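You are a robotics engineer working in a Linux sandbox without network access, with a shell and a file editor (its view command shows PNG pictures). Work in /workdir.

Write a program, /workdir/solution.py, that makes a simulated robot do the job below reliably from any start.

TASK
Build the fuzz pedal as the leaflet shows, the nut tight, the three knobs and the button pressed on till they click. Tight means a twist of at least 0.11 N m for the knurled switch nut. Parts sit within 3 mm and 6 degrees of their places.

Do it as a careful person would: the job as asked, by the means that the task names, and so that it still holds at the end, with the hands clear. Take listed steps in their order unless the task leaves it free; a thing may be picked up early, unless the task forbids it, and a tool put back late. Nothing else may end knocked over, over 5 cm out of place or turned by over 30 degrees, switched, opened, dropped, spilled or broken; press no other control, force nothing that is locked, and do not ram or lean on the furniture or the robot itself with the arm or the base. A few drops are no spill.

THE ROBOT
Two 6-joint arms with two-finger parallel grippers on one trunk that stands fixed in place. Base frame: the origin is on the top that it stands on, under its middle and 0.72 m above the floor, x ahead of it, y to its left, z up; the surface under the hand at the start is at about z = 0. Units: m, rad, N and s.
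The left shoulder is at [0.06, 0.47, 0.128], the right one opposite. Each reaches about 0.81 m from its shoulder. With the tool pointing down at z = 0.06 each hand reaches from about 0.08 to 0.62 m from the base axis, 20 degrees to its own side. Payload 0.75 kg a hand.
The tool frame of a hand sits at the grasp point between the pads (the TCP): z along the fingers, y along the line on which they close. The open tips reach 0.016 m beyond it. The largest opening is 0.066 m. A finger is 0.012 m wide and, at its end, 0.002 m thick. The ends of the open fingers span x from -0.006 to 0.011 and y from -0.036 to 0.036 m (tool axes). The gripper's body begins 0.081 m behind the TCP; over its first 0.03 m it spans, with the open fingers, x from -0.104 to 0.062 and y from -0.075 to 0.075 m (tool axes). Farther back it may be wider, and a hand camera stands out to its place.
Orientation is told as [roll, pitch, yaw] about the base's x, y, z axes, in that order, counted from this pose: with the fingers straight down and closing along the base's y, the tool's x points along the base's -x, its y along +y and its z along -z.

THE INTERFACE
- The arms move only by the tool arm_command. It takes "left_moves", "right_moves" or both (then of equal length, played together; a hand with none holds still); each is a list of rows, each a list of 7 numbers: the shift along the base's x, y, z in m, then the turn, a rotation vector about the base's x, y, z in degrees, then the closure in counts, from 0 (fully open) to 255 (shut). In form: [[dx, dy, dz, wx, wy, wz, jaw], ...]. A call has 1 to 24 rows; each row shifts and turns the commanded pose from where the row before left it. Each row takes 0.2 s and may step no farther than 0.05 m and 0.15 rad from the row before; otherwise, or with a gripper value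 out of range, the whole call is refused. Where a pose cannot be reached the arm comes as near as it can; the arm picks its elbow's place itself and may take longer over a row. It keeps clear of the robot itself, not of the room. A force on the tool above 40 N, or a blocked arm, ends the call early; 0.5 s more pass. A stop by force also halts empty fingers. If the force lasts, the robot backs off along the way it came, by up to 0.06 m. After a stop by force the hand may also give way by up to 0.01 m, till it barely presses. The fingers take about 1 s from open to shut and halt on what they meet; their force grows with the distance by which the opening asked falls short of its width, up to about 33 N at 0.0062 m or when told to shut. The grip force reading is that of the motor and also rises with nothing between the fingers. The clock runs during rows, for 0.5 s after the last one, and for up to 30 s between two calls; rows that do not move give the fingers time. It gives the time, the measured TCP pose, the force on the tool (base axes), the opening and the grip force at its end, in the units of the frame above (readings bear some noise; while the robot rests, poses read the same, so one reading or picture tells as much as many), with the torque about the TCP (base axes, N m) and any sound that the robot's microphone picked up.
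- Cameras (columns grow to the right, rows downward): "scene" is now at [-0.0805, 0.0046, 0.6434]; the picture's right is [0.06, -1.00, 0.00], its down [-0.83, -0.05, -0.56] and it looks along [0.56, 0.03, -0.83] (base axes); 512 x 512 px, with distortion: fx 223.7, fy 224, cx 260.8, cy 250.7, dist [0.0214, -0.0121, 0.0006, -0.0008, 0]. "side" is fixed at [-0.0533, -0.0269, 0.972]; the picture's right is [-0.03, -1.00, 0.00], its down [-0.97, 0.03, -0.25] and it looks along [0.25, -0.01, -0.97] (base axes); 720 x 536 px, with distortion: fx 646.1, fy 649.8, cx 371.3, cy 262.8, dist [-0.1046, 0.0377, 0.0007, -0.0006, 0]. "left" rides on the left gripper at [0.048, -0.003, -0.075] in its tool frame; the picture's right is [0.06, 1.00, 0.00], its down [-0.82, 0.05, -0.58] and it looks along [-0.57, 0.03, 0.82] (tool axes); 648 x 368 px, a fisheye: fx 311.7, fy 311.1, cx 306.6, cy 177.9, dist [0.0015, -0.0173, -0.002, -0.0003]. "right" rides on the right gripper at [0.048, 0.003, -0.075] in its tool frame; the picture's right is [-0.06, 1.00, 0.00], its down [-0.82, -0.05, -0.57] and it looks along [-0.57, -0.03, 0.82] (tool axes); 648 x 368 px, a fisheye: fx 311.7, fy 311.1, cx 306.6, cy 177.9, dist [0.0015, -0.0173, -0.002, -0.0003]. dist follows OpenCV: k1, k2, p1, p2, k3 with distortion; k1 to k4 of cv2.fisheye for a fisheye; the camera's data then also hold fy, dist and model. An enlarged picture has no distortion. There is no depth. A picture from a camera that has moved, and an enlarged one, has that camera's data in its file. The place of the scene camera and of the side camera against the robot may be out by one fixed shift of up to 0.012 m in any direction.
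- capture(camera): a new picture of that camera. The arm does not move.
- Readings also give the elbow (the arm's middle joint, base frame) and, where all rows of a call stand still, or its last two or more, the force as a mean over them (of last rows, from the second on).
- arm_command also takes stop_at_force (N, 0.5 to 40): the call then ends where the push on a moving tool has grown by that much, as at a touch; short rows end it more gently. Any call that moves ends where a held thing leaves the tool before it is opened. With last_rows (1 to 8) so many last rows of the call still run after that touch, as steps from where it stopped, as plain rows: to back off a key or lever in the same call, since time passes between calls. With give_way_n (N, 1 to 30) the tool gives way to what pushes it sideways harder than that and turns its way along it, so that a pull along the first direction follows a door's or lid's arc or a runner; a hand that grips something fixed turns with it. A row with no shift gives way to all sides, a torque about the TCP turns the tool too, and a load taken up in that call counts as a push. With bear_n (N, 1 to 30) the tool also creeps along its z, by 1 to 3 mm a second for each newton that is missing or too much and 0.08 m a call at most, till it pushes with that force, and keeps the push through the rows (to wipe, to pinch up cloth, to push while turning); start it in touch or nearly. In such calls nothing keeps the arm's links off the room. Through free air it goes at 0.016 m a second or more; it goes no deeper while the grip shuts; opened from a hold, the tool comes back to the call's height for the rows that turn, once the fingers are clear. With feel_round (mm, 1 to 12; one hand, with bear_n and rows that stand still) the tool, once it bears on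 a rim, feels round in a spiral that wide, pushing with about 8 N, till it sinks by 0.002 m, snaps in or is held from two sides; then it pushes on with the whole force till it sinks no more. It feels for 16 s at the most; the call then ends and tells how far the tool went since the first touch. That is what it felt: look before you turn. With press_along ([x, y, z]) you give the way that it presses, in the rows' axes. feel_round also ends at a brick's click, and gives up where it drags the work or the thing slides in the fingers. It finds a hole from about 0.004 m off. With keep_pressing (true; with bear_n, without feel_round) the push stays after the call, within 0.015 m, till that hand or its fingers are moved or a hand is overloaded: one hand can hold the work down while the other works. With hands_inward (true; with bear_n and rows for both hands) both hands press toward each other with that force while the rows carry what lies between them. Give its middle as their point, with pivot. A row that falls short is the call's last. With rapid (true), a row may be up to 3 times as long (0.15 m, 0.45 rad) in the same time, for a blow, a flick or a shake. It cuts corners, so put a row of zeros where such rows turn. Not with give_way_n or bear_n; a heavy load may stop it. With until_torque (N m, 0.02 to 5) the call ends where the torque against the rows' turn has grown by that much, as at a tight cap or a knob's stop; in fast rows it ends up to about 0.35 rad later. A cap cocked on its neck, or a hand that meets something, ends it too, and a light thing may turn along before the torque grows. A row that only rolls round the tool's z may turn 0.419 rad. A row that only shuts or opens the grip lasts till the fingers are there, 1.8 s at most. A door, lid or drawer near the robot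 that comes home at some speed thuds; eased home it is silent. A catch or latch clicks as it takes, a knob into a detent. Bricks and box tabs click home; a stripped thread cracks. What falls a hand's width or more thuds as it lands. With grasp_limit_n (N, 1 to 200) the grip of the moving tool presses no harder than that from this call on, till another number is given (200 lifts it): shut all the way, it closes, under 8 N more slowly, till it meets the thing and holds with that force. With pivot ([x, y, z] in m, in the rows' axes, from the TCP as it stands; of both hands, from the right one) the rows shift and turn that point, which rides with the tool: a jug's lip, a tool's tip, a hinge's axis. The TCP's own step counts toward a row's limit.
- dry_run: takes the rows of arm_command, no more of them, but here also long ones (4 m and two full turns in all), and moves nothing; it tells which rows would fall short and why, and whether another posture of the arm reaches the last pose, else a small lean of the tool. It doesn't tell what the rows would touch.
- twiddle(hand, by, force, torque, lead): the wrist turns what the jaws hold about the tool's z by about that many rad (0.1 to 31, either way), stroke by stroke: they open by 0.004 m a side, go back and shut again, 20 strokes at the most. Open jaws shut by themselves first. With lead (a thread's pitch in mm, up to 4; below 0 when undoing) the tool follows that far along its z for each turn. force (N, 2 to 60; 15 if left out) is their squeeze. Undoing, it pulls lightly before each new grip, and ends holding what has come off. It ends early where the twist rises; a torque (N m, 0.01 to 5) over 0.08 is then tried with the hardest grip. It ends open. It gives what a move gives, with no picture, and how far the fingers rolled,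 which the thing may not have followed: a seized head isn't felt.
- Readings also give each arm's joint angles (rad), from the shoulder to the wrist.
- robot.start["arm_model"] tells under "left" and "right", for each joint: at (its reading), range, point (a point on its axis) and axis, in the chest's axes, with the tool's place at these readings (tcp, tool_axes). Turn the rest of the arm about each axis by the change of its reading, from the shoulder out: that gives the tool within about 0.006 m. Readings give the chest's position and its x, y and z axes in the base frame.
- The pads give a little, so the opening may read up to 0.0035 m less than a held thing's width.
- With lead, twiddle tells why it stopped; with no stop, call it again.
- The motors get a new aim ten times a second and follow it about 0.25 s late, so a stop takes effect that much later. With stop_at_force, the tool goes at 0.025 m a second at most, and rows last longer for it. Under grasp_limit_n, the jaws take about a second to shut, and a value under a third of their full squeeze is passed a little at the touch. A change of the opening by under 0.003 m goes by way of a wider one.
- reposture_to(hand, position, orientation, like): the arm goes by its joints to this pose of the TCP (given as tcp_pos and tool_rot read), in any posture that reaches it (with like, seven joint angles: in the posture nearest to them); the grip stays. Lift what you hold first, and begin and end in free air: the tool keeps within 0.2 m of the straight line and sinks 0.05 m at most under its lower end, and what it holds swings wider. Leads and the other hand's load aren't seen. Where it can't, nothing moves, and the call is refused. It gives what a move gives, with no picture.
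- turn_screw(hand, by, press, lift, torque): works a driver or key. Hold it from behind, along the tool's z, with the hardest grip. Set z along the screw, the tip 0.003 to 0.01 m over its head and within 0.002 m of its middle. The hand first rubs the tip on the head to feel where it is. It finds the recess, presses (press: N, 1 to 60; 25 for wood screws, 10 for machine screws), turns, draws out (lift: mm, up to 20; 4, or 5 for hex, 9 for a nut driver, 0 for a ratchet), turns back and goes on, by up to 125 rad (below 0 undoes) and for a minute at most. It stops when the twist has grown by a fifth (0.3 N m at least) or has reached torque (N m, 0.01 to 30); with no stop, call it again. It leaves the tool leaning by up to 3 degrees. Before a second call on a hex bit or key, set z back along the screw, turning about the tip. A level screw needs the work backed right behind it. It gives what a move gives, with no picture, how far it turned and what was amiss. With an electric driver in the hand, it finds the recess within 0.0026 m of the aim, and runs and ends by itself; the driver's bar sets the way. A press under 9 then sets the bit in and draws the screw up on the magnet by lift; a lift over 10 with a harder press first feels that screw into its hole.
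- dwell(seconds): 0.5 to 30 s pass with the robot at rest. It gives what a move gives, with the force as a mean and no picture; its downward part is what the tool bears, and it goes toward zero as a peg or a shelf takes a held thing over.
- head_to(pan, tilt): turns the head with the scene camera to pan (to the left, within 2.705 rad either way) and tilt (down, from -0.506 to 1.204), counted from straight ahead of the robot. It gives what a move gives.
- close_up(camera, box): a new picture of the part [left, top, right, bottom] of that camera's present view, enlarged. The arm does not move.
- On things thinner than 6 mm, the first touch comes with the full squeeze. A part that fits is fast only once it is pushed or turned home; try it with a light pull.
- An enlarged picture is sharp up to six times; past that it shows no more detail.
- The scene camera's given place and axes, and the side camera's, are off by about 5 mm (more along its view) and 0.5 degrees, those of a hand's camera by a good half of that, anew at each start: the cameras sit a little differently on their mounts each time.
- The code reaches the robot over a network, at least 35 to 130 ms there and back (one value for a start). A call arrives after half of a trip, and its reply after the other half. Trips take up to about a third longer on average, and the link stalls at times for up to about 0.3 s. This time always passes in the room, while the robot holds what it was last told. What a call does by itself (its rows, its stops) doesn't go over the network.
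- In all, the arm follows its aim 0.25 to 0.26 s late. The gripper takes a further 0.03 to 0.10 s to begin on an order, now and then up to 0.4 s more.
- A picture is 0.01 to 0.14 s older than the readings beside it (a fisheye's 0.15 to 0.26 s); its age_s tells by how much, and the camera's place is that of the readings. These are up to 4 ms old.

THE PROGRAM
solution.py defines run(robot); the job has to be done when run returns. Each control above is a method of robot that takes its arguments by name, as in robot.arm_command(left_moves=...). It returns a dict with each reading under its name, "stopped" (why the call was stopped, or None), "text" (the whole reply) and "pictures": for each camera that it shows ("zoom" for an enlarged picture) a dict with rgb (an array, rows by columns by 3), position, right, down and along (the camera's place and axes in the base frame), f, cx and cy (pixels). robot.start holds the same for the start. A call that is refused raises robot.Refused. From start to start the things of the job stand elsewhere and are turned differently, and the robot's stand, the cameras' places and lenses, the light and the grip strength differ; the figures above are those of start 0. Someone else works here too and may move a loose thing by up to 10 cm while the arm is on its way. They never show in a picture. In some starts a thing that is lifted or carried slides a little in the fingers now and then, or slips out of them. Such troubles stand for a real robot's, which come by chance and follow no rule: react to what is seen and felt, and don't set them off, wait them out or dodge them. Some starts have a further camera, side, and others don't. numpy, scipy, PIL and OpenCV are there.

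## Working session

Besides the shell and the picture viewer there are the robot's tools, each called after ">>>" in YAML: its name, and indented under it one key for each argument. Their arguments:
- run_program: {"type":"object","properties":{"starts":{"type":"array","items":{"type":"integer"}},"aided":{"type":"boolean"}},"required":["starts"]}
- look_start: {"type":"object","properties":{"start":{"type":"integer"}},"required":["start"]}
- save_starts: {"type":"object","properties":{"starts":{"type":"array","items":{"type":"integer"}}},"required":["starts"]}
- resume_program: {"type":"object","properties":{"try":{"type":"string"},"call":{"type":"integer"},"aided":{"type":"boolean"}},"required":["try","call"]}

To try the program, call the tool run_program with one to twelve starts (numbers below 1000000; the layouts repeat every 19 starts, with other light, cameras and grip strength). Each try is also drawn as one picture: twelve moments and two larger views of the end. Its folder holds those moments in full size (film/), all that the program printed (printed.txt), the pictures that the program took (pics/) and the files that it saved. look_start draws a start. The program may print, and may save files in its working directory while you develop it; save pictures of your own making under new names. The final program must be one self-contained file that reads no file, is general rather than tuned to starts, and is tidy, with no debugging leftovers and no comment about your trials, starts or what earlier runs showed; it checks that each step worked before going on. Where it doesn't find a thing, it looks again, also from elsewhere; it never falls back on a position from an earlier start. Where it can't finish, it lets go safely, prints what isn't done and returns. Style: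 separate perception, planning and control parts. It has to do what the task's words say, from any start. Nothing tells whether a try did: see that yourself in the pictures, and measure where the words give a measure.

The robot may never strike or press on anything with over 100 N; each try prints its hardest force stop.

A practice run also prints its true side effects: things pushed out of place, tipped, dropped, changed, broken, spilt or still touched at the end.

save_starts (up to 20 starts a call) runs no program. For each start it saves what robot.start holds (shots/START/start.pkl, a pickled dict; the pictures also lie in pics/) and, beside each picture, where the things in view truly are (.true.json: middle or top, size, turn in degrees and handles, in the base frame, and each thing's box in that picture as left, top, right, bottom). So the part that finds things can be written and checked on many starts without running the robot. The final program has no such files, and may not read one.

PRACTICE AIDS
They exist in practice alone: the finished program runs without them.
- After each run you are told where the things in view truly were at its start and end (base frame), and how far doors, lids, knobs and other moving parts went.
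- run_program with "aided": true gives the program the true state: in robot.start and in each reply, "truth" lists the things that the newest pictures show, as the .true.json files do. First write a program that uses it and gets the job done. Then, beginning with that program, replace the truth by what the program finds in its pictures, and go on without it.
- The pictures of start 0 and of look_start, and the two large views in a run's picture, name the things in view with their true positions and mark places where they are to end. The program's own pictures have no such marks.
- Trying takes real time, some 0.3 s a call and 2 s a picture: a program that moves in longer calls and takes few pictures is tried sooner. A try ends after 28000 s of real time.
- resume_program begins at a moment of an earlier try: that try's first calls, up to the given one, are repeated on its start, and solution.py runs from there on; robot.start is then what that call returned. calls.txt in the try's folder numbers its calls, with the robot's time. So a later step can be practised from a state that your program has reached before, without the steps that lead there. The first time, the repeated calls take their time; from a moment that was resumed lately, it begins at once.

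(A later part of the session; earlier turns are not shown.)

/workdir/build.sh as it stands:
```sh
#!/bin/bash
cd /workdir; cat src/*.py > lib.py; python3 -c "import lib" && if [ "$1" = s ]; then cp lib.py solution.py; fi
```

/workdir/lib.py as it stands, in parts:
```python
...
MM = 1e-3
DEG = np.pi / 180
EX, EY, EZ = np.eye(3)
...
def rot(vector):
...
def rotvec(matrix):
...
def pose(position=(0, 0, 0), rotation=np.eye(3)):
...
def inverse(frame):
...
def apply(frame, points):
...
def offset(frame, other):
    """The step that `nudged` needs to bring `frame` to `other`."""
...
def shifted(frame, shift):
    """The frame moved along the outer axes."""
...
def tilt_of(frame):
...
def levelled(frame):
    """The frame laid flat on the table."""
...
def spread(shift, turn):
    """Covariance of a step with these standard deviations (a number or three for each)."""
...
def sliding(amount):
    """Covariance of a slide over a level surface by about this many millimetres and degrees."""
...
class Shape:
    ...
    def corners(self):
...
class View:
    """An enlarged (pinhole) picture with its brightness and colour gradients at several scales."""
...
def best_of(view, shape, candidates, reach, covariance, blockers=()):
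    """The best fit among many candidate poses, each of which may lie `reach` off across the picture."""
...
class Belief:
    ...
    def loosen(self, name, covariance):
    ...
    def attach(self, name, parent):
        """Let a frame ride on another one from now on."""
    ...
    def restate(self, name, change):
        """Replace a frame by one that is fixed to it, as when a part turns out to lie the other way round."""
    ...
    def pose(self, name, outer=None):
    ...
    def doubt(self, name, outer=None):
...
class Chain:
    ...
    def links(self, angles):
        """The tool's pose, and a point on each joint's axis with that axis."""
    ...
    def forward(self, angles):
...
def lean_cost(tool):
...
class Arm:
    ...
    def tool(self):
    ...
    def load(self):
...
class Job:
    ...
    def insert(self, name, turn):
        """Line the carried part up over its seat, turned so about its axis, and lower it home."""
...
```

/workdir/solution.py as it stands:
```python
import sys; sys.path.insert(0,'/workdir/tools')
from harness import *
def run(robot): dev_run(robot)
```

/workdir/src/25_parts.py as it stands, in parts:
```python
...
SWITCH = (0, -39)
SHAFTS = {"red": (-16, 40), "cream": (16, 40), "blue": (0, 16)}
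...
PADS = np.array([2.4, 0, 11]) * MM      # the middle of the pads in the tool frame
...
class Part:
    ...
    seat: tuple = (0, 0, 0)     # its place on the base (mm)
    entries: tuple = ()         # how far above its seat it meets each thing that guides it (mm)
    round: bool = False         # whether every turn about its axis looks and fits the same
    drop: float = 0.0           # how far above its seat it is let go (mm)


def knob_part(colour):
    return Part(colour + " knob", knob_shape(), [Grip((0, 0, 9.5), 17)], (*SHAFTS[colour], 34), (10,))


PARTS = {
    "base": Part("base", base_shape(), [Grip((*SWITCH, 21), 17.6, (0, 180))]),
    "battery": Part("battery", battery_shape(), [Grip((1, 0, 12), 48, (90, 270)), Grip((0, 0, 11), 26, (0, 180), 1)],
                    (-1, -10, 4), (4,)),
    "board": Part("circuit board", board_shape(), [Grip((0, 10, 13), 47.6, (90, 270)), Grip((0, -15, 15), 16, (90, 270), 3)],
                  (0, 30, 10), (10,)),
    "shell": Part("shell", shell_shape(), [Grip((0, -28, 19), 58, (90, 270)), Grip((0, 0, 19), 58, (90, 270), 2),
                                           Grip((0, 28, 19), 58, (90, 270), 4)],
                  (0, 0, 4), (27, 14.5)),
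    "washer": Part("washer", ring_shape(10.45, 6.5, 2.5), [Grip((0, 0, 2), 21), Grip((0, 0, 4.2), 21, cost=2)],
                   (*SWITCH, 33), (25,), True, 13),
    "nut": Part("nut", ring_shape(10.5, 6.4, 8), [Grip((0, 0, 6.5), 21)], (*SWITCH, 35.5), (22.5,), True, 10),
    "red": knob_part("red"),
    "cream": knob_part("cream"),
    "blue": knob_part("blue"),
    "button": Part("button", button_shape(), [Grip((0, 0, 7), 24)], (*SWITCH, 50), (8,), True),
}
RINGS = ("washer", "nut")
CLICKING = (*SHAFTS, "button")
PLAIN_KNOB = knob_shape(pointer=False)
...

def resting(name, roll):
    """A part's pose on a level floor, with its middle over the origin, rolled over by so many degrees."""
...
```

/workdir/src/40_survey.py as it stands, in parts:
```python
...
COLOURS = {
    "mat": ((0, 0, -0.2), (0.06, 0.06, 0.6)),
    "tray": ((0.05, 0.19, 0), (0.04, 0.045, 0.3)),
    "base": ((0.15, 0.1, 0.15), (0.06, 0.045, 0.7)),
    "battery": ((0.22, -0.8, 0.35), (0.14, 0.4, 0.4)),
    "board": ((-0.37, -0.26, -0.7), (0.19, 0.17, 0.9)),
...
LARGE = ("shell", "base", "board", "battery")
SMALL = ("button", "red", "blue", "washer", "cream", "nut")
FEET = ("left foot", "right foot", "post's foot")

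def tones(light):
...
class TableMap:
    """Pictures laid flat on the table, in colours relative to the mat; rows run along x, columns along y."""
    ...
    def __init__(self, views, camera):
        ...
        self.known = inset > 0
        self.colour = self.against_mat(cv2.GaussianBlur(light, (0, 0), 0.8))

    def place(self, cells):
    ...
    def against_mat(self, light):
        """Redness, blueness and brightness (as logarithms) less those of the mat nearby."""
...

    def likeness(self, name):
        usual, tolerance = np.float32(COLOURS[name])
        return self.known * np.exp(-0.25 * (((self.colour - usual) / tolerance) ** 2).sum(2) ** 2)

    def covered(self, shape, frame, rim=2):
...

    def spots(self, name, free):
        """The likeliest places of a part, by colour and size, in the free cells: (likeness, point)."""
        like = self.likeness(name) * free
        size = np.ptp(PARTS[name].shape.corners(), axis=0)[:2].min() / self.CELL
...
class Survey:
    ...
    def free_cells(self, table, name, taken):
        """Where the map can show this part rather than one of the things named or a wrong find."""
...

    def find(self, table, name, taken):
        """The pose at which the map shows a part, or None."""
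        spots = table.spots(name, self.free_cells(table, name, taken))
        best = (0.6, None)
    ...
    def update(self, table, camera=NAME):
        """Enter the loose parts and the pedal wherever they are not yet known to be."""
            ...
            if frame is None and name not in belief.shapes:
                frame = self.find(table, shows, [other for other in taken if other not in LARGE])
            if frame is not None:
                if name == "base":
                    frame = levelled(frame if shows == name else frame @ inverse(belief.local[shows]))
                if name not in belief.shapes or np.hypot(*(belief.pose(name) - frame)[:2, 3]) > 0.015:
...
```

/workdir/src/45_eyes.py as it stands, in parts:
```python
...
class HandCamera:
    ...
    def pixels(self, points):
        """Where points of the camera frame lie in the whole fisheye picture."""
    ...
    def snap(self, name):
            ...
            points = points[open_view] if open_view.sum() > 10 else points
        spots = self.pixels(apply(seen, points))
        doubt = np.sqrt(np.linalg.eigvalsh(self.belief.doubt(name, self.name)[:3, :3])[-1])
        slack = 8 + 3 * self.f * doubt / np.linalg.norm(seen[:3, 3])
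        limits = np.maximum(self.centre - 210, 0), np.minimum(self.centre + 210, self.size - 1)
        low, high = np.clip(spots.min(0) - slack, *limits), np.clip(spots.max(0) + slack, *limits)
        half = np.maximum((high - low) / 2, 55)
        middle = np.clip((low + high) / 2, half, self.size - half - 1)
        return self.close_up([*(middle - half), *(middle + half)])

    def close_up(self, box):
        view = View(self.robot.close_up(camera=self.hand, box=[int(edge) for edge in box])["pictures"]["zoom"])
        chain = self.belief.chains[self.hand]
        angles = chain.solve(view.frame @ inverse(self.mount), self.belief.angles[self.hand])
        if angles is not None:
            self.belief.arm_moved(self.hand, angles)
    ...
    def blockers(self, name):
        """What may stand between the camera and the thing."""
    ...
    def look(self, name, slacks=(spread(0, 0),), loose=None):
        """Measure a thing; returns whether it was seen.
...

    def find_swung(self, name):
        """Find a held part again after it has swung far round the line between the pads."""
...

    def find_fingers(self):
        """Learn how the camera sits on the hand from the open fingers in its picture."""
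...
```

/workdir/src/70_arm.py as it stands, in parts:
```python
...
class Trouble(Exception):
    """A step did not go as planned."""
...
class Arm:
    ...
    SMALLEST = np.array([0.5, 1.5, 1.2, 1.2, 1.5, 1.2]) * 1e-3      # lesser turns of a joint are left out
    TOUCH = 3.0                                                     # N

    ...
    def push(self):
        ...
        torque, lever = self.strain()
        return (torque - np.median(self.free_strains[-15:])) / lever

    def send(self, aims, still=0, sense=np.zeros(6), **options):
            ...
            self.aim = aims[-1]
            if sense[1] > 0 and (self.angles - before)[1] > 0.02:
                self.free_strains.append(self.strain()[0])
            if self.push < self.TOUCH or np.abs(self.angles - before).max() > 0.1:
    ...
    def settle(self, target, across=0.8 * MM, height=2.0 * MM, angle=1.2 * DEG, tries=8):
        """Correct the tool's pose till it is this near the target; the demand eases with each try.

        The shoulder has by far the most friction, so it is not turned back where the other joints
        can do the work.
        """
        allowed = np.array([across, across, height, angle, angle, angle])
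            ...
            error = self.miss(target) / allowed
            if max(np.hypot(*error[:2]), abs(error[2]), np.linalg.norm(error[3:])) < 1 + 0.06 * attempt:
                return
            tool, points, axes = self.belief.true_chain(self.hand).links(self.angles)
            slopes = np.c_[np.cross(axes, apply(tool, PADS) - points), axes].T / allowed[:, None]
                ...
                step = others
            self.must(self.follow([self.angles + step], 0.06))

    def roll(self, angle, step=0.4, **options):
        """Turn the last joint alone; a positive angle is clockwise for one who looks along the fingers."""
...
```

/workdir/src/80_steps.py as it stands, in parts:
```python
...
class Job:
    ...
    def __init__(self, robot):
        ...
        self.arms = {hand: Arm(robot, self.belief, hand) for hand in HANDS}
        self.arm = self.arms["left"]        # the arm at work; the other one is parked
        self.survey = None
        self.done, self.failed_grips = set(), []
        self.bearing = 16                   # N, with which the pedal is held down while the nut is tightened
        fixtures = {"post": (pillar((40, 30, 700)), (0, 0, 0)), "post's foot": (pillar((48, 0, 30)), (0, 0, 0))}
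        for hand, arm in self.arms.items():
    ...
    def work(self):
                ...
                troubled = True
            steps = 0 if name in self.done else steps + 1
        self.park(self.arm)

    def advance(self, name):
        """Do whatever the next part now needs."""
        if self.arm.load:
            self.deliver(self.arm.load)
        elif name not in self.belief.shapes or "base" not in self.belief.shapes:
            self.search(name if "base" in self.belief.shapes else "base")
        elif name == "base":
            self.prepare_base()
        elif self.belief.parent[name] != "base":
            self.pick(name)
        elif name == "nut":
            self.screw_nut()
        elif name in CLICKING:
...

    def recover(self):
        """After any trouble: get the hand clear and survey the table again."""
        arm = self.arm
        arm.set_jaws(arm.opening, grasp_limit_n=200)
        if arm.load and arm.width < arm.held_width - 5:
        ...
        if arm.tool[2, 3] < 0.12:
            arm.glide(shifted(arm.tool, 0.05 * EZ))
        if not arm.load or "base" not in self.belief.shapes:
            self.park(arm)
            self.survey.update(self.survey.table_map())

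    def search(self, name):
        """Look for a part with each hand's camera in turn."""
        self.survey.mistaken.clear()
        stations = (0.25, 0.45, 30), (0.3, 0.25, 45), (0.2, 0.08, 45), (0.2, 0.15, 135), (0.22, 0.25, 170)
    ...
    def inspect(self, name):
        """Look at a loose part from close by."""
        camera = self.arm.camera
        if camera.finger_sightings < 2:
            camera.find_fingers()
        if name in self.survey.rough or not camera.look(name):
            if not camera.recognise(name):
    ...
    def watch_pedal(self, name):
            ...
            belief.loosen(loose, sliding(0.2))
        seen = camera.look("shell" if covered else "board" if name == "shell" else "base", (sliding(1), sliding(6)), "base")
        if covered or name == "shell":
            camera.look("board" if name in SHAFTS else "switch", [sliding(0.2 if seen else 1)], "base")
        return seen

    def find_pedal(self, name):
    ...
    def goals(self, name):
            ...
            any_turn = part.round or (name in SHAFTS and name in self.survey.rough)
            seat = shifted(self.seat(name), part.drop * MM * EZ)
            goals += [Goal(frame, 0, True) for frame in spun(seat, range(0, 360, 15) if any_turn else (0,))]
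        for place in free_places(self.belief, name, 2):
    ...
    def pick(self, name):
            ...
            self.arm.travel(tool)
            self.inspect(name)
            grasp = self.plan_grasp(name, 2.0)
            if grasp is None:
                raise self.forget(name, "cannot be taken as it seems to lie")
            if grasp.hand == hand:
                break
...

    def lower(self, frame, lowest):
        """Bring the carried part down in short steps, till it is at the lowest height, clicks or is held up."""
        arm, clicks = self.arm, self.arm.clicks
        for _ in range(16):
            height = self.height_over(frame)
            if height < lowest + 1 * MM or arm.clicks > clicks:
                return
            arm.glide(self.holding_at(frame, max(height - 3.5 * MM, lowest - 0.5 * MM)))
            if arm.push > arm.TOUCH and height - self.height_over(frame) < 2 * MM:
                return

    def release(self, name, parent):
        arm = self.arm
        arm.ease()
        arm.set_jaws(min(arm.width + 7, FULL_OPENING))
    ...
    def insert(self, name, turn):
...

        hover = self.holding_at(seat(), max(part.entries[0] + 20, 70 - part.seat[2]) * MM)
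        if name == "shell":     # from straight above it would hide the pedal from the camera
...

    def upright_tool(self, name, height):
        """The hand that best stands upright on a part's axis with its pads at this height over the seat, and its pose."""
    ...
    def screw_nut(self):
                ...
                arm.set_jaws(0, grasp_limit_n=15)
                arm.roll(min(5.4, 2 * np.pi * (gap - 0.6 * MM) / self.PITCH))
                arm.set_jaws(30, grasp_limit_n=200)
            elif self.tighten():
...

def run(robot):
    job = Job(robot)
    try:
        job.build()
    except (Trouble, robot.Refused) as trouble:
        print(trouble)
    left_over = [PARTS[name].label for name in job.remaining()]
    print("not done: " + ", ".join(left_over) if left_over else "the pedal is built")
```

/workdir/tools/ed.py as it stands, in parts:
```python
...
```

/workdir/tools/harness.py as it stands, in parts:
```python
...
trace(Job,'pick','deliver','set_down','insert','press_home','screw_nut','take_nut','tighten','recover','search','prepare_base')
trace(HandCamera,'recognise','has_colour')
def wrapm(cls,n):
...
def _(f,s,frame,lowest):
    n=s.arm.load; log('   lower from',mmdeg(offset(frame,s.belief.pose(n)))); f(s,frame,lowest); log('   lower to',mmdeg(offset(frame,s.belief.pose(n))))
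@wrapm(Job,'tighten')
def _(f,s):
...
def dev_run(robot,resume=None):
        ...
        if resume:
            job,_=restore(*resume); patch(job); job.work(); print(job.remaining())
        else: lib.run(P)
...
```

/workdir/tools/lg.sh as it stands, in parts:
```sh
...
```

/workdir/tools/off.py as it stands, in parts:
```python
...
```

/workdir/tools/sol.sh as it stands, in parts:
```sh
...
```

```bash
cd /workdir && cat > tools/t_push.py <<'E'
import sys,pickle,glob; sys.path.insert(0,'/workdir/tools')
from off import *
for run in sys.argv[1:]:
    d=glob.glob(f'/workdir/runs/{run}*')[0]; job=cp(run,sorted(int(f.split('_')[-1][:-4]) for f in glob.glob(d+'/cp_*.pkl'))[0])
    f=open(d+'/moves.pkl','rb'); R=[]
    while True:
        try: R.append(pickle.load(f))
        except EOFError: break
    for r in R:
        ch=job.arms[r['h']].chain; tool,pts,ax=ch.links(r['q1']); sw=np.cross(ax[1],tool[:3,3]-pts[1]); s=np.sign(sw[2])*(sw@r['F']+ax[1]@r['T'])
        dq=(r['q1']-r['q0'])[1]
        if dq>0.002 and not r['o'] and len(r['aims']) and r['load']: print(r['n']+1,r['h'][0],r['load'],f"dq {dq*1000:.0f} dz {(tool[2,3]-ch.forward(r['q0'])[2,3])*1000:.1f} s {s:.2f} lever {abs(sw[2]):.2f} lead {(r['aims'][-1]-r['q1'])[1]*1000:.1f} push {r['push']:.1f}")
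E
python3 tools/t_push.py 030_start6 | sed -n 1,110p
```

```text
34 l base dq 15 dz -20.1 s 1.63 lever 0.46 lead 21.3 push -0.8
35 l base dq 12 dz -4.8 s -2.22 lever 0.46 lead 17.9 push -9.2
36 l base dq 7 dz -2.8 s 0.58 lever 0.46 lead 18.5 push -3.1
37 l base dq 4 dz -3.5 s 0.51 lever 0.46 lead 18.5 push -3.2
38 l base dq 5 dz -3.2 s 2.51 lever 0.46 lead 19.1 push 1.1
105 r base dq 232 dz -1.4 s -2.33 lever 0.52 lead 2.4 push -5.5
107 r base dq 36 dz -20.2 s 1.44 lever 0.53 lead 1.0 push 0.0
110 r base dq 7 dz -3.0 s -1.62 lever 0.52 lead 5.7 push -5.8
112 r base dq 2 dz -0.7 s 1.44 lever 0.53 lead 10.7 push -0.0
136 l battery dq 188 dz 31.7 s -1.68 lever 0.49 lead 26.6 push -7.2
139 l battery dq 69 dz -52.5 s 1.77 lever 0.49 lead 22.8 push -0.1
143 l battery dq 7 dz -3.3 s -0.43 lever 0.49 lead 19.9 push -4.6
148 l battery dq 7 dz -2.8 s 0.11 lever 0.49 lead 20.2 push -3.5
168 l board dq 121 dz 7.2 s -0.98 lever 0.41 lead 13.2 push -6.8
169 l board dq 223 dz 15.1 s -1.75 lever 0.48 lead -11.5 push -7.1
172 l board dq 14 dz -41.9 s 2.02 lever 0.48 lead -7.3 push 0.8
174 l board dq 4 dz -1.4 s -0.69 lever 0.48 lead -5.8 push -4.8
178 l board dq 2 dz -0.6 s 0.99 lever 0.48 lead -2.2 push -1.3
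179 l board dq 5 dz -4.2 s 3.71 lever 0.48 lead -1.9 push 4.4
181 l board dq 3 dz -0.8 s 3.05 lever 0.48 lead 4.3 push 3.0
182 l board dq 4 dz -2.1 s 4.46 lever 0.48 lead 3.3 push 5.9
187 l board dq 59 dz 5.4 s 0.14 lever 0.47 lead -1.6 push -1.9
192 l board dq 51 dz 6.2 s -1.55 lever 0.47 lead -7.0 push -3.6
200 l board dq 121 dz 11.6 s -0.63 lever 0.47 lead 4.1 push -1.6
207 l board dq 46 dz -33.7 s -2.54 lever 0.54 lead -27.4 push -3.5
212 l board dq 3 dz -1.1 s -0.59 lever 0.54 lead -22.4 push 0.1
236 r board dq 199 dz 26.8 s -0.63 lever 0.50 lead 8.6 push -0.1
239 r board dq 49 dz -34.7 s 1.72 lever 0.50 lead 13.0 push 4.5
240 r board dq 2 dz -0.9 s 1.37 lever 0.50 lead 11.0 push 3.8
268 l shell dq 545 dz 10.5 s -1.06 lever 0.43 lead -15.2 push -2.8
272 l shell dq 217 dz 11.6 s -2.22 lever 0.50 lead -29.1 push -4.7
273 l shell dq 5 dz -30.8 s 2.40 lever 0.50 lead -18.3 push 4.5
274 l shell dq 8 dz -4.7 s -1.47 lever 0.50 lead -20.0 push -3.2
276 l shell dq 4 dz -0.0 s -1.53 lever 0.50 lead -21.5 push -3.3
277 l shell dq 2 dz -2.2 s 1.00 lever 0.50 lead -19.7 push 1.7
280 l shell dq 4 dz -2.3 s 2.13 lever 0.50 lead -20.8 push 4.0
281 l shell dq 3 dz -1.9 s 2.15 lever 0.50 lead -20.9 push 4.0
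290 l shell dq 11 dz -5.8 s 0.16 lever 0.50 lead 2.4 push 0.0
298 l shell dq 6 dz -5.7 s 0.60 lever 0.50 lead 2.5 push 0.9
299 l shell dq 5 dz -4.2 s 2.01 lever 0.50 lead 2.6 push 3.7
301 l shell dq 4 dz -2.7 s 1.84 lever 0.50 lead 5.7 push 3.4
324 r washer dq 20 dz 3.0 s -0.32 lever 0.52 lead -23.9 push 0.3
327 r washer dq 16 dz -13.0 s 2.38 lever 0.52 lead -22.7 push 5.5
331 r washer dq 8 dz -1.7 s 2.11 lever 0.52 lead -23.1 push 5.0
336 r washer dq 10 dz -2.6 s -1.04 lever 0.52 lead -18.3 push -1.0
337 r washer dq 4 dz -2.5 s 2.50 lever 0.52 lead -18.5 push 5.7
338 r washer dq 3 dz -2.1 s 2.27 lever 0.52 lead -19.2 push 5.3
340 r washer dq 5 dz -3.5 s 2.48 lever 0.52 lead -19.1 push 5.7
341 r washer dq 3 dz -3.0 s 1.74 lever 0.52 lead -18.4 push 4.3
342 r washer dq 6 dz -3.5 s 1.92 lever 0.52 lead -20.9 push 4.6
365 l nut dq 15 dz -17.1 s 2.53 lever 0.50 lead -4.0 push 6.3
366 l nut dq 4 dz -2.3 s 2.58 lever 0.50 lead -5.9 push 6.4
371 l nut dq 9 dz -4.3 s 1.89 lever 0.50 lead -6.8 push 5.0
373 l nut dq 5 dz -2.8 s 1.32 lever 0.50 lead -2.0 push 3.9
605 r red dq 974 dz 27.1 s -1.31 lever 0.58 lead -27.0 push -2.1
609 r red dq 15 dz -17.5 s 2.42 lever 0.58 lead -27.8 push 4.3
614 r red dq 8 dz -0.7 s -0.08 lever 0.58 lead -27.2 push 0.0
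616 r red dq 2 dz -1.0 s 0.48 lever 0.58 lead -20.8 push 1.0
617 r red dq 6 dz -3.3 s 0.51 lever 0.58 lead -23.2 push 1.0
618 r red dq 3 dz -3.2 s 1.75 lever 0.58 lead -22.0 push 3.2
640 r cream dq 286 dz 35.3 s -2.03 lever 0.60 lead -1.9 push -3.2
644 r cream dq 43 dz -22.6 s 1.78 lever 0.61 lead -10.2 push 3.1
648 r cream dq 21 dz -7.8 s -1.99 lever 0.60 lead -20.1 push -3.0
669 r blue dq 115 dz 34.4 s 3.01 lever 0.58 lead -13.7 push 5.4
673 r blue dq 26 dz -23.1 s 2.32 lever 0.58 lead -12.8 push 2.1
674 r blue dq 4 dz -2.1 s 1.21 lever 0.57 lead -14.4 push 0.2
677 r blue dq 7 dz -0.3 s 0.98 lever 0.57 lead -16.5 push -0.2
679 r blue dq 11 dz -6.4 s 0.99 lever 0.57 lead -17.1 push -0.2
703 r button dq 17 dz -12.4 s 1.48 lever 0.54 lead -8.2 push 3.1
704 r button dq 5 dz -2.5 s -0.36 lever 0.54 lead -12.0 push -0.3
707 r button dq 8 dz -0.1 s -1.36 lever 0.54 lead -13.9 push -2.2
709 r button dq 5 dz -3.8 s 1.18 lever 0.54 lead -13.6 push 2.5
```

```bash
cd /workdir && python3 tools/mont.py v/a.jpg 3 0.6 runs/030_start6/ov/{045,049,051w,067,072,098}.jpg && W=150 tools/lg.sh 030_start6 44 48;  W=150 tools/lg.sh 030_start6 70 78
```

```text
[44] t=65 l 7 [-23.2 -32.1 39.] p [181.6 0.6 126.] F [-5.1, 16.4, -3.9] Tz 0.0 w 24.8 0.1 
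[45] fit base 0.75 315 chi 4 f776 innov [0.7 1.4 -1.5 0.6 -0.1 -0.2] sd [2.4 1.8 1.4 0.3 0.4 0.4] 0.1s
[46] t=70 l 17 [90.3 439.7 83.8] p [270.7 437. 209.5] F [2.6, -0.7, -6.6] Tz 0.04 w 24.8 0.0 
[47] t=74 r 17 [-93.1 444. -77.3] p [184.6 0.6 117.5] F [-4.2, -15.6, -3.1] Tz -0.05 w 65.9 0.0 
[48] fit right 0.96 137 chi 1 f511 innov [-0.2 0.9 0.2 0. 0.2 -0.4] sd [3.5 3.5 3.5 0.4 0.4 0.3] 0.1s
[70] t=112 r 5 [0.7 -0.2 -8.4] p [165.6 -56.6 86.5] F [0.4, 1.7, 5.6] Tz 0.03 w 32.2 0.1 
[70] push 3.3
[71] t=115 r 9 [-9.1 3.1 -51.5] p [158.5 -54.5 34.7] F [1.1, 1.6, 4.2] Tz 0.08 w 32.2 0.0 
[72] fit base 0.71 221 chi 3 f526 innov [2.7 -0.9 0.8 -0.3 -0.1 0.] sd [1.5 2. 1.2 1.5 1.5 1.5] 0.3s
[73] t=116 r 3 [-0.7 5.4 1.3] p [156.4 -53.2 32.8] F [-2.4, -9.8, 1.4] Tz 0.04 w 32.2 0.1 
[74] t=117 r 3 [2.4 -0.4 3.1] p [156.1 -52.7 33.] F [-1.2, -4.6, -1.5] Tz 0.01 w 32.2 0.1 
[75] t=119 r 3 [1.3 -0.3 -0.1] p [157.1 -52.6 33.1] F [-0.5, -0.6, -0.6] Tz 0.02 w 32.2 0.1 
[76] t=120 r 1 [0. 0. 0.] p [157.4 -52.5 33.2] F [-0.3, -0.8, -0.3] Tz -0.03 w 17.8 32.9 
[77] t=122 r 7 [-0.4 0.7 45.8] p [158.7 -51.6 71.4] F [2.1, 6.2, -0.6] Tz 0.05 w 6.9 33.4 
[77] == step base t=122
[77] >> deliver base
[77] !! trouble Trouble('the base is slipping')
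[77] PRINT the base is slipping
[77] >> recover
[78] t=122 r 1 [0. 0. 0.] {'grasp_limit_n': 200} p [158.7 -51.6 71.6] F [1.4, 5.3, -0.8] Tz 0.01 w 6.9 32.6 
[78] PRINT the base has left the fingers
```

View /workdir/v/a.jpg

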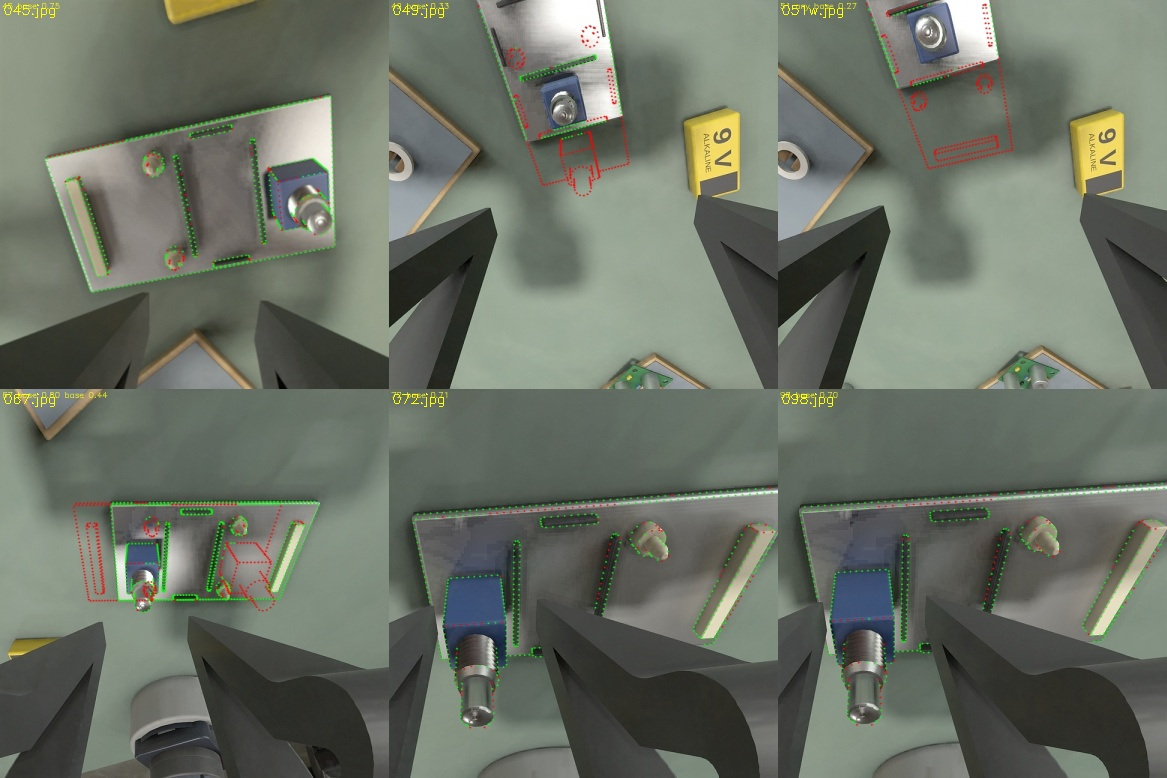

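```bash
cd /workdir && cat > /tmp/e1.py <<'E'
import sys; sys.path.insert(0,'/workdir/tools')
from ed import *
# ---- parts: stops
sub('src/25_parts.py',
('''    entries: tuple = ()         # how far above its seat it meets each thing that guides it (mm)
''','''    stops: tuple = ()           # just above each thing that guides it: height over its seat and aim's tolerance (mm)
'''),
('''    drop: float = 0.0           # how far above its seat it is let go (mm)
''',''),
('(*SHAFTS[colour], 34), (10,))','(*SHAFTS[colour], 34), [(14, 1)])'),
('(-1, -10, 4), (4,))','(-1, -10, 4), [(8, 1)])'),
('(0, 30, 10), (10,))','(0, 30, 10), [(14, 0.8)])'),
('(0, 0, 4), (27, 14.5))','(0, 0, 4), [(31, 1.2), (18.5, 0.8)])'),
('(*SWITCH, 33), (25,), True, 13)','(*SWITCH, 33), [(29, 1.2), (13, 0.45)], True)'),
('(*SWITCH, 35.5), (22.5,), True, 10)','(*SWITCH, 35.5),\n                [(26.5, 1.2), (10.5, 0.45)], True)'),
('(*SWITCH, 50), (8,), True)','(*SWITCH, 50), [(12, 1)], True)'),
('RINGS = ("washer", "nut")\n','RINGS = ("washer", "nut")       # they are let go at their last stop and slide down the bush\n'),
('    stops: tuple = ()  ','    stops: list = ()   '))
# ---- survey
sub('src/40_survey.py',
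('''        self.colour = self.against_mat(cv2.GaussianBlur(light, (0, 0), 0.8))
''','''        light = cv2.GaussianBlur(light, (0, 0), 0.8)
        self.colour = self.against_mat(light)
        self.white = np.median((self.colour - tones(light))[self.known], 0)
        self.glaring = light.max(2) > np.log(190)
'''),
('''    def likeness(self, name):
        usual, tolerance = np.float32(COLOURS[name])
        return self.known * np.exp(-0.25 * (((self.colour - usual) / tolerance) ** 2).sum(2) ** 2)
''','''    def likeness(self, name, leeway=1):
        """How well each cell suits a thing's colour; a pale thing that glares may be bleached to white."""
        usual, tolerance = np.float32(COLOURS[name])
        error = (self.colour - usual) / tolerance
        if name in PALE:
            bleach = (self.white - usual) / tolerance * np.float32([1, 1, 0])
            error -= (self.glaring * np.clip(error @ bleach / (bleach @ bleach + 1e-6), 0, 1))[..., None] * bleach
        like = self.known * np.exp(-0.25 * ((error / leeway) ** 2).sum(2) ** 2)
        return like if leeway == 1 else like * (1 - self.likeness("mat")) * (1 - self.likeness("tray"))
'''),
('FEET = (','PALE = ("base", "washer", "cream")\nFEET = ('),
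('def spots(self, name, free):','def spots(self, name, free, leeway):'),
('like = self.likeness(name) * free','like = self.likeness(name, leeway) * free'),
('def find(self, table, name, taken):','def find(self, table, name, taken, leeway=1):'),
('table.spots(name, self.free_cells(table, name, taken))','table.spots(name, self.free_cells(table, name, taken), leeway)'),
('''                frame = self.find(table, shows, [other for other in taken if other not in LARGE])
''','''                frame = self.find(table, shows, [other for other in taken if other not in LARGE])
            if frame is None and name not in belief.shapes:
                frame = self.find(table, shows, taken, leeway=2.5)
'''))
# ---- eyes
between('src/45_eyes.py','        spots = self.pixels(apply(seen, points))','    def close_up','''        doubt = np.sqrt(np.linalg.eigvalsh(self.belief.doubt(name, self.name)[:3, :3])[-1])
        return self.picture(apply(seen, points), 3 * doubt)

    def picture(self, points, slack):
        """An enlarged picture of points of the camera frame, with this much room round them."""
        spots, slack = self.pixels(points), 8 + self.f * slack / np.linalg.norm(points.mean(0))
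        limits = np.maximum(self.centre - 210, 0), np.minimum(self.centre + 210, self.size - 1)
        low, high = np.clip(spots.min(0) - slack, *limits), np.clip(spots.max(0) + slack, *limits)
        half = np.maximum((high - low) / 2, 55)
        middle = np.clip((low + high) / 2, half, self.size - half - 1)
        return self.close_up([*(middle - half), *(middle + half)])

''')
between('src/45_eyes.py','    def find_swung','    def find_fingers','''    def find_among(self, name, candidates, loose=None):
        """Find a thing that has moved far, near one of these poses; the frame `loose`, if given, has slid with it."""
        belief, shape = self.belief, self.belief.shapes[name]
        candidates = [inverse(belief.pose(self.name)) @ frame for frame in candidates]
        view = self.picture(np.vstack([apply(seen, shape.corners()) for seen in candidates]), 0.004)
        fit = best_of(view, shape, candidates, 0.008, spread(2 * MM, 5 * DEG), self.blockers(name))
        if fit.score < 0.55:
            return False
        between = belief.pose(name, loose or name)
        move = between @ inverse(belief.pose(name, self.name)) @ fit.seen @ inverse(between)
        belief.restate(loose or name, levelled(move) if loose else move)
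        return self.look(name, [sliding(3) if loose else spread(1.5 * MM, 4 * DEG)], loose)

''')
# ---- arm
sub('src/70_arm.py',
('(torque - np.median(self.free_strains[-15:])) / lever','(torque - np.percentile(self.free_strains, 85)) / lever'),
('TOUCH = 3.0 ','TOUCH = 2.5 '),
('''            if sense[1] > 0 and (self.angles - before)[1] > 0.02:
''','''            if sense[1] > 0 and frames[0][2, 3] - frames[-1][2, 3] > 0.012 and (self.angles - before)[1] > 0.01:
'''),
('''        """Correct the tool's pose till it is this near the target; the demand eases with each try.
''','''        """Correct the tool's pose till it is this near the target; returns whether it already was.
'''),
('''        The shoulder has by far the most friction, so it is not turned back where the other joints
        can do the work.
''','''        The demand eases with each try. The shoulder has by far the most friction, so it is not
        turned back where the other joints can do the work.
'''),
('''< 1 + 0.06 * attempt:
                return
''','''< 1 + 0.06 * attempt:
                return attempt == 0
'''),
('''            self.must(self.follow([self.angles + step], 0.06))
''','''            self.must(self.follow([self.angles + step], 0.06))
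        return False
'''))
# ---- steps
sub('src/80_steps.py',
('''        camera = self.arm.camera
        return (camera.look(name, (spread(0.5 * MM, 1.5 * DEG), spread(3 * MM, 8 * DEG)))
                or (name == self.arm.load and camera.find_swung(name)))
''','''        arm = self.arm
        if arm.camera.look(name, (spread(0.5 * MM, 1.5 * DEG), spread(3 * MM, 8 * DEG))):
            return True
        return name == arm.load and arm.camera.find_among(name, swung(arm.tool, self.belief.pose(name)))
'''),
('''        seen = camera.look("shell" if covered else "board" if name == "shell" else "base", (sliding(1), sliding(6)), "base")
        if covered or name == "shell":
            camera.look("board" if name in SHAFTS else "switch", [sliding(0.2 if seen else 1)], "base")
        return seen
''','''        outside = "shell" if covered else "board" if name == "shell" else "base"
        seen = camera.look(outside, (sliding(1), sliding(6)), "base")
        if covered and not seen:
            seen = camera.find_among("shell", turned_about_switch(belief.pose("shell")), "base")
        if outside != "base":
            inside = camera.look("board" if name in SHAFTS else "switch", [sliding(0.2 if seen else 2)], "base")
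            seen = seen or (inside and not covered)
        return seen
'''),
('''            seat = shifted(self.seat(name), part.drop * MM * EZ)
''','''            seat = shifted(self.seat(name), (name in RINGS) * part.stops[-1][0] * MM * EZ)
'''),
('''            self.inspect(name)
            grasp = self.plan_grasp(name, 2.0)
''','''            self.inspect(name)
            if name in RINGS and name == self.remaining()[0] and self.take_as_placed(name):
                return
            grasp = self.plan_grasp(name, 2.0)
'''),
('''                arm.roll(min(5.4, 2 * np.pi * (gap - 0.6 * MM) / self.PITCH))
''','''                arm.roll(min(5.4, 2 * np.pi * (gap - 0.6 * MM) / self.PITCH), bear_n=3)
'''))
between('src/80_steps.py','    def lower(self','    def release','''    def lower(self, frame, lowest):
        """Bring the carried part down in short steps, to this height or a click; returns False if it is held up."""
        arm, clicks, stalls = self.arm, self.arm.clicks, 0
        for _ in range(16):
            height = self.height_over(frame)
            if height < lowest + 1 * MM or arm.clicks > clicks:
                return True
            if stalls > 1:
                break
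            arm.glide(self.holding_at(frame, max(height - 3.5 * MM, lowest - 0.5 * MM)))
            stalls += (height - self.height_over(frame) < 2 * MM) * int(max(arm.push, 0) / arm.TOUCH)
        return False

''')
between('src/80_steps.py','        hover = self.holding_at(seat(), max','    def upright_tool','''        first = part.stops[0][0] * MM
        hover = self.holding_at(seat(), max(first + 0.016, 0.07 - part.seat[2] * MM))
        if name == "shell":     # from straight above it would hide the pedal from the camera
            arm.travel(shifted(hover, 0.075 * hover[:3, 1] * np.sign(hover[:2, 1] @ (arm.chain.points[0] - hover[:3, 3])[:2])))
        else:
            arm.travel(hover)
        self.find_pedal(name)
        self.watch(name)
        if name == "shell":
            arm.glide(self.holding_at(seat(), 0.064), 0.1)
        clicks = arm.clicks
        for _ in range(4):
            arm.glide(self.holding_at(seat(), first + 0.002))
            if all(self.line_up(name, seat, *stop) for stop in np.array(part.stops) * MM) and self.bring_home(name, seat):
                self.release(name, "base")
                self.check_seat(name, arm.clicks > clicks)
                return
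            arm.glide(shifted(arm.tool, (first + 0.014 - self.height_over(seat())) * EZ))
            self.check_hold(name, seat)
        raise Trouble(f"the {part.label} does not go on")

    def check_hold(self, name, seat):
        self.watch_pedal(name)
        if not self.watch(name) or lean_cost(self.holding_at(seat(), 0)) > 4:
            raise Trouble(f"the {PARTS[name].label} has shifted in the fingers")

    def line_up(self, name, seat, height, tolerance):
        """Hold the carried part this high over its seat, as both are seen from there; returns False if it is held up."""
        if not self.lower(seat(), height + 1 * MM):
            return False
        for _ in range(1 if tolerance > 0.5 * MM else 4):
            self.check_hold(name, seat)
            if self.arm.settle(self.holding_at(seat(), height), tolerance, 2 * MM, 1.2 * DEG, tries=6):
                break
        return True

    def bring_home(self, name, seat):
        """Lower the lined-up part, feeling round where it is held up; returns whether it may be let go."""
        arm, clicks = self.arm, self.arm.clicks
        if name in RINGS:
            return True
        if not self.lower(seat(), 4 * MM) and name in ("shell", *CLICKING):
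            arm.bear(8, feel_round=3)
        if arm.clicks == clicks:
            if not self.watch(name) or tilt_of(self.belief.pose(name, "base")) > 5 * DEG:
                return False        # it has caught on something and tips in the fingers
            self.lower(seat(), -8 * MM)
        if arm.clicks == clicks and name in CLICKING and self.height_over(seat()) < 5 * MM:
            arm.bear(12)
        return arm.clicks > clicks or (self.watch(name) and self.height_over(seat()) < 2.5 * MM)

    def misfit(self, name):
        """How far a part is beside its seat, above it, and turned from it."""
        between = inverse(self.seat(name)) @ self.belief.pose(name)
        angle = tilt_of(between) if PARTS[name].round else np.linalg.norm(rotvec(between[:3, :3]))
        return np.hypot(*between[:2, 3]), between[2, 3], angle

    def take_as_placed(self, name):
        """Count a part to the pedal if it sits as it should, short of screwing or pressing it home."""
        aside, above, angle = self.misfit(name)
        allowed = {"nut": 7.5, **dict.fromkeys(CLICKING, 5)}.get(name, 1.8) * MM
        sits = aside < 2.6 * MM and -3 * MM < above < allowed and angle < (8 if PARTS[name].round else 5) * DEG
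        self.belief.attach(name, "base" if sits else None)
        if sits and name not in ("nut", *CLICKING):
            self.done.add(name)
        return sits

    def check_seat(self, name, clicked):
        """See whether a part that was let go sits as it should; if not, it counts as loose again."""
        belief = self.belief
        self.watch_pedal(name)
        if name in RINGS:
            sink = belief.pose(name)[2, 3] - self.seat(name)[2, 3] - (0.0055 if name == "nut" else 0)
            belief.restate(name, inverse(belief.pose(name)) @ shifted(belief.pose(name), -sink * EZ))
            belief.loosen(name, spread(np.array([1, 1, 4]) * MM, 4 * DEG))
        if clicked and name in CLICKING:
            self.done.add(name)
        elif not (self.watch(name) or (name in RINGS and self.arm.camera.find_among(name, cocked(belief.pose("base"))))):
            raise self.forget(name, "is not to be seen on the pedal")
        elif not self.take_as_placed(name):
            print(f"the {PARTS[name].label} does not sit right; taking it up again")

''')
sub('src/25_parts.py',('''def resting(name, roll):''','''def swung(tool, frame):
    """The poses that a held part takes when it swings round the line between the pads."""
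    pads = tool @ pose(PADS)
    return [pads @ pose(rotation=rot(swing * DEG * EY)) @ inverse(pads) @ frame for swing in range(-80, 81, 8)]


def turned_about_switch(frame):
    """The poses that the shell takes when the pedal turns along with the nut."""
    switch = pose((*np.multiply(SWITCH, MM), 0))
    return [turned @ inverse(switch) for turned in spun(frame @ switch, range(-120, 25, 6))]


def cocked(base):
    """The poses of a ring that hangs askew on the end of the switch's bush."""
    top = base @ pose(np.array([*SWITCH, 43.5]) * MM)
    return [turned @ pose((0, 0.005, 0), rot(tilt * DEG * EX)) @ pose((0, -0.0065, 0))
            for turned in spun(top, range(0, 360, 30)) for tilt in (0, 18, 35)]


def resting(name, roll):'''))
between('src/80_steps.py','def run(robot):',None,'''def run(robot):
    job = Job(robot)
    try:
        job.build()
    except (Trouble, robot.Refused) as trouble:
        print(trouble)
    finally:
        job.let_go()
    left_over = [PARTS[name].label for name in job.remaining()]
    print("not done: " + ", ".join(left_over) if left_over else "the pedal is built")
''')
sub('src/80_steps.py',('''            steps = 0 if name in self.done else steps + 1
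        self.park(self.arm)
''','''            steps = 0 if name in self.done else steps + 1

    def let_go(self):
        """Set down whatever is still held, and take the hand away."""
        arm = self.arm
        for _ in range(3):
            try:
                self.get_clear()
                if arm.load:
                    self.set_down(arm.load, self.as_it_hangs(arm.load))
                self.park(arm)
                return
            except (Trouble, self.robot.Refused) as trouble:
                print(trouble)
'''),
('''    def recover(self):
        """After any trouble: get the hand clear and survey the table again."""
        arm = self.arm
''','''    def get_clear(self):
        """Lift the hand off the work, with the part if it still holds one."""
        arm = self.arm
'''),
('''            arm.glide(shifted(arm.tool, 0.05 * EZ))
        if not arm.load or "base" not in self.belief.shapes:
            self.park(arm)
''','''            arm.glide(shifted(arm.tool, 0.05 * EZ))

    def recover(self):
        """After any trouble: get the hand clear and survey the table again."""
        self.get_clear()
        if not self.arm.load or "base" not in self.belief.shapes:
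            self.park(self.arm)
'''))
sub('tools/harness.py',("f(s,frame,lowest); log('   lower to',mmdeg(offset(frame,s.belief.pose(n))))","r=f(s,frame,lowest); log('   lower to' if r else '   lower to HELD',round(lowest*1000,1),mmdeg(offset(frame,s.belief.pose(n)))); return r"),
("trace(HandCamera,'recognise','has_colour')","trace(HandCamera,'recognise','has_colour','find_among')"),
("@wrapm(Job,'tighten')","""@wrapm(Job,'line_up')
def _(f,s,n,seat,h,tol):
    r=f(s,n,seat,h,tol); log('   lined up',n,r,mmdeg(offset(seat(),s.belief.pose(n))),tr(n)); return r
@wrapm(Job,'tighten')"""),
("job.work(); print","job.work(); job.let_go(); print"))
E
python3 /tmp/e1.py && ./build.sh && python3 tools/t_survey.py | cut -c1-220; cat > tools/t_map.py <<'E'
"""t_map.py run mapno cpno: redo a survey offline on a saved map."""
import sys; sys.path.insert(0,'/workdir/tools')
from off import *
def mk(rgb,f,c,fr):
    v=View.__new__(View); v.rgb,v.f,v.centre,v.frame=rgb,f,c,fr; v.size=np.array(rgb.shape[1::-1]); v._levels={}; return v
def table(run,n):
    vs,cam=pickle.load(open(glob.glob(f'/workdir/runs/{run}*')[0]+f'/map_{n}.pkl','rb')); return TableMap([mk(*v) for v in vs],cam)
if __name__=='__main__':
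    run,m,c=sys.argv[1:4]; job=cp(run,c); B=job.belief; M=table(run,m)
    for n in sys.argv[4:]: B.shapes.pop(n,None)
    job.survey.update(M)
    for n in PARTS: print(n,(apply(B.pose(n),B.shapes[n].middle())*1000).round() if n in B.shapes else None,end='; ')
    print(); cv2.imwrite('/workdir/v/map.jpg',cv2.imread(sorted(glob.glob('ov/*map.jpg'))[-1]))
E
python3 tools/t_map.py 030_start3 15 15
```

```text
021_start10 6s off [-0. -3.] back 7 mic [ 5. -1.] [[181, 200], [172, 131]] ['shell [3. 9.]', 'board [5. 5.]', 'red [ 1. -6.]']
021_start11 4s off [-6. -7.] back 4 mic [-0.  1.] [[130, 171], [202, 182]] ['battery yaw 176 tilt 28/0', 'shell [ 2. 10.]', 'battery [9. 3.]']
021_start12 4s off [ 3. -2.] back 4 mic [ 2. -1.] [[168, 128], [179, 199]] []
021_start13 4s off [22.  8.] back 10 mic [ 7. -6.] [[169, 130], [181, 198]] ['shell [6. 3.]']
021_start14 4s off [ -3. -10.] back 5 mic [ 6. -0.] [[131, 172], [181, 201]] []
021_start15 4s off [8. 4.] back 4 mic [-2.  1.] [[170, 130], [202, 181]] ['shell [3. 7.]', 'board [ 6. -4.]']
021_start16 5s off [ 6. -9.] back 4 mic [3. 1.] [[170, 130], [198, 180]] ['shell [4. 6.]']
021_start17 4s off [  1. -13.] back 2 mic [10. -1.] [[171, 130], [179, 199]] []
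021_start4 4s off [14. -7.] back 6 mic [ 2. -0.] [[199, 180], [130, 170]] ['board [5. 6.]']
021_start5 4s off [12.  1.] back 6 mic [6. 2.] [[132, 173], [183, 204]] ['board [-8. 12.]', 'battery [-6. 10.]', 'nut [ 1. -7.]']
021_start6 4s off [ 5. -9.] back 9 mic [ 9. -6.] [[181, 201], [170, 130]] ['shell [5. 7.]']
021_start9 4s off [ 2. -1.] back 4 mic [ 4. -2.] [[169, 128], [201, 180]] ['shell [4. 5.]']
base [146. -42.  29.]; battery [309. 330.   8.]; board [237.  92.  21.]; shell [399. 194.  14.]; washer [ 271. -175.   17.]; nut [313.  11.   4.]; red [455. -83.   8.]; cream [ 409. -105.    8.]; blue [ 370. -134.    8.]; button [ 290. -104.    5.]; 
```

```bash
cd /workdir && cat > /tmp/e2.py <<'E'
import sys; sys.path.insert(0,'/workdir/tools')
from ed import *
sub('src/80_steps.py',('''        if clicked and name in CLICKING:
            self.done.add(name)
        elif not (self.watch(name) or (name in RINGS and self.arm.camera.find_among(name, cocked(belief.pose("base"))))):
''','''        seen = self.watch(name) or (name in RINGS and self.arm.camera.find_among(name, cocked(belief.pose("base"))))
        if clicked and name in CLICKING and self.misfit(name)[1] < 2.5 * MM:
            self.done.add(name)
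        elif not seen:
'''))
E
python3 /tmp/e2.py && tools/sol.sh
```

```text
(no output)
```

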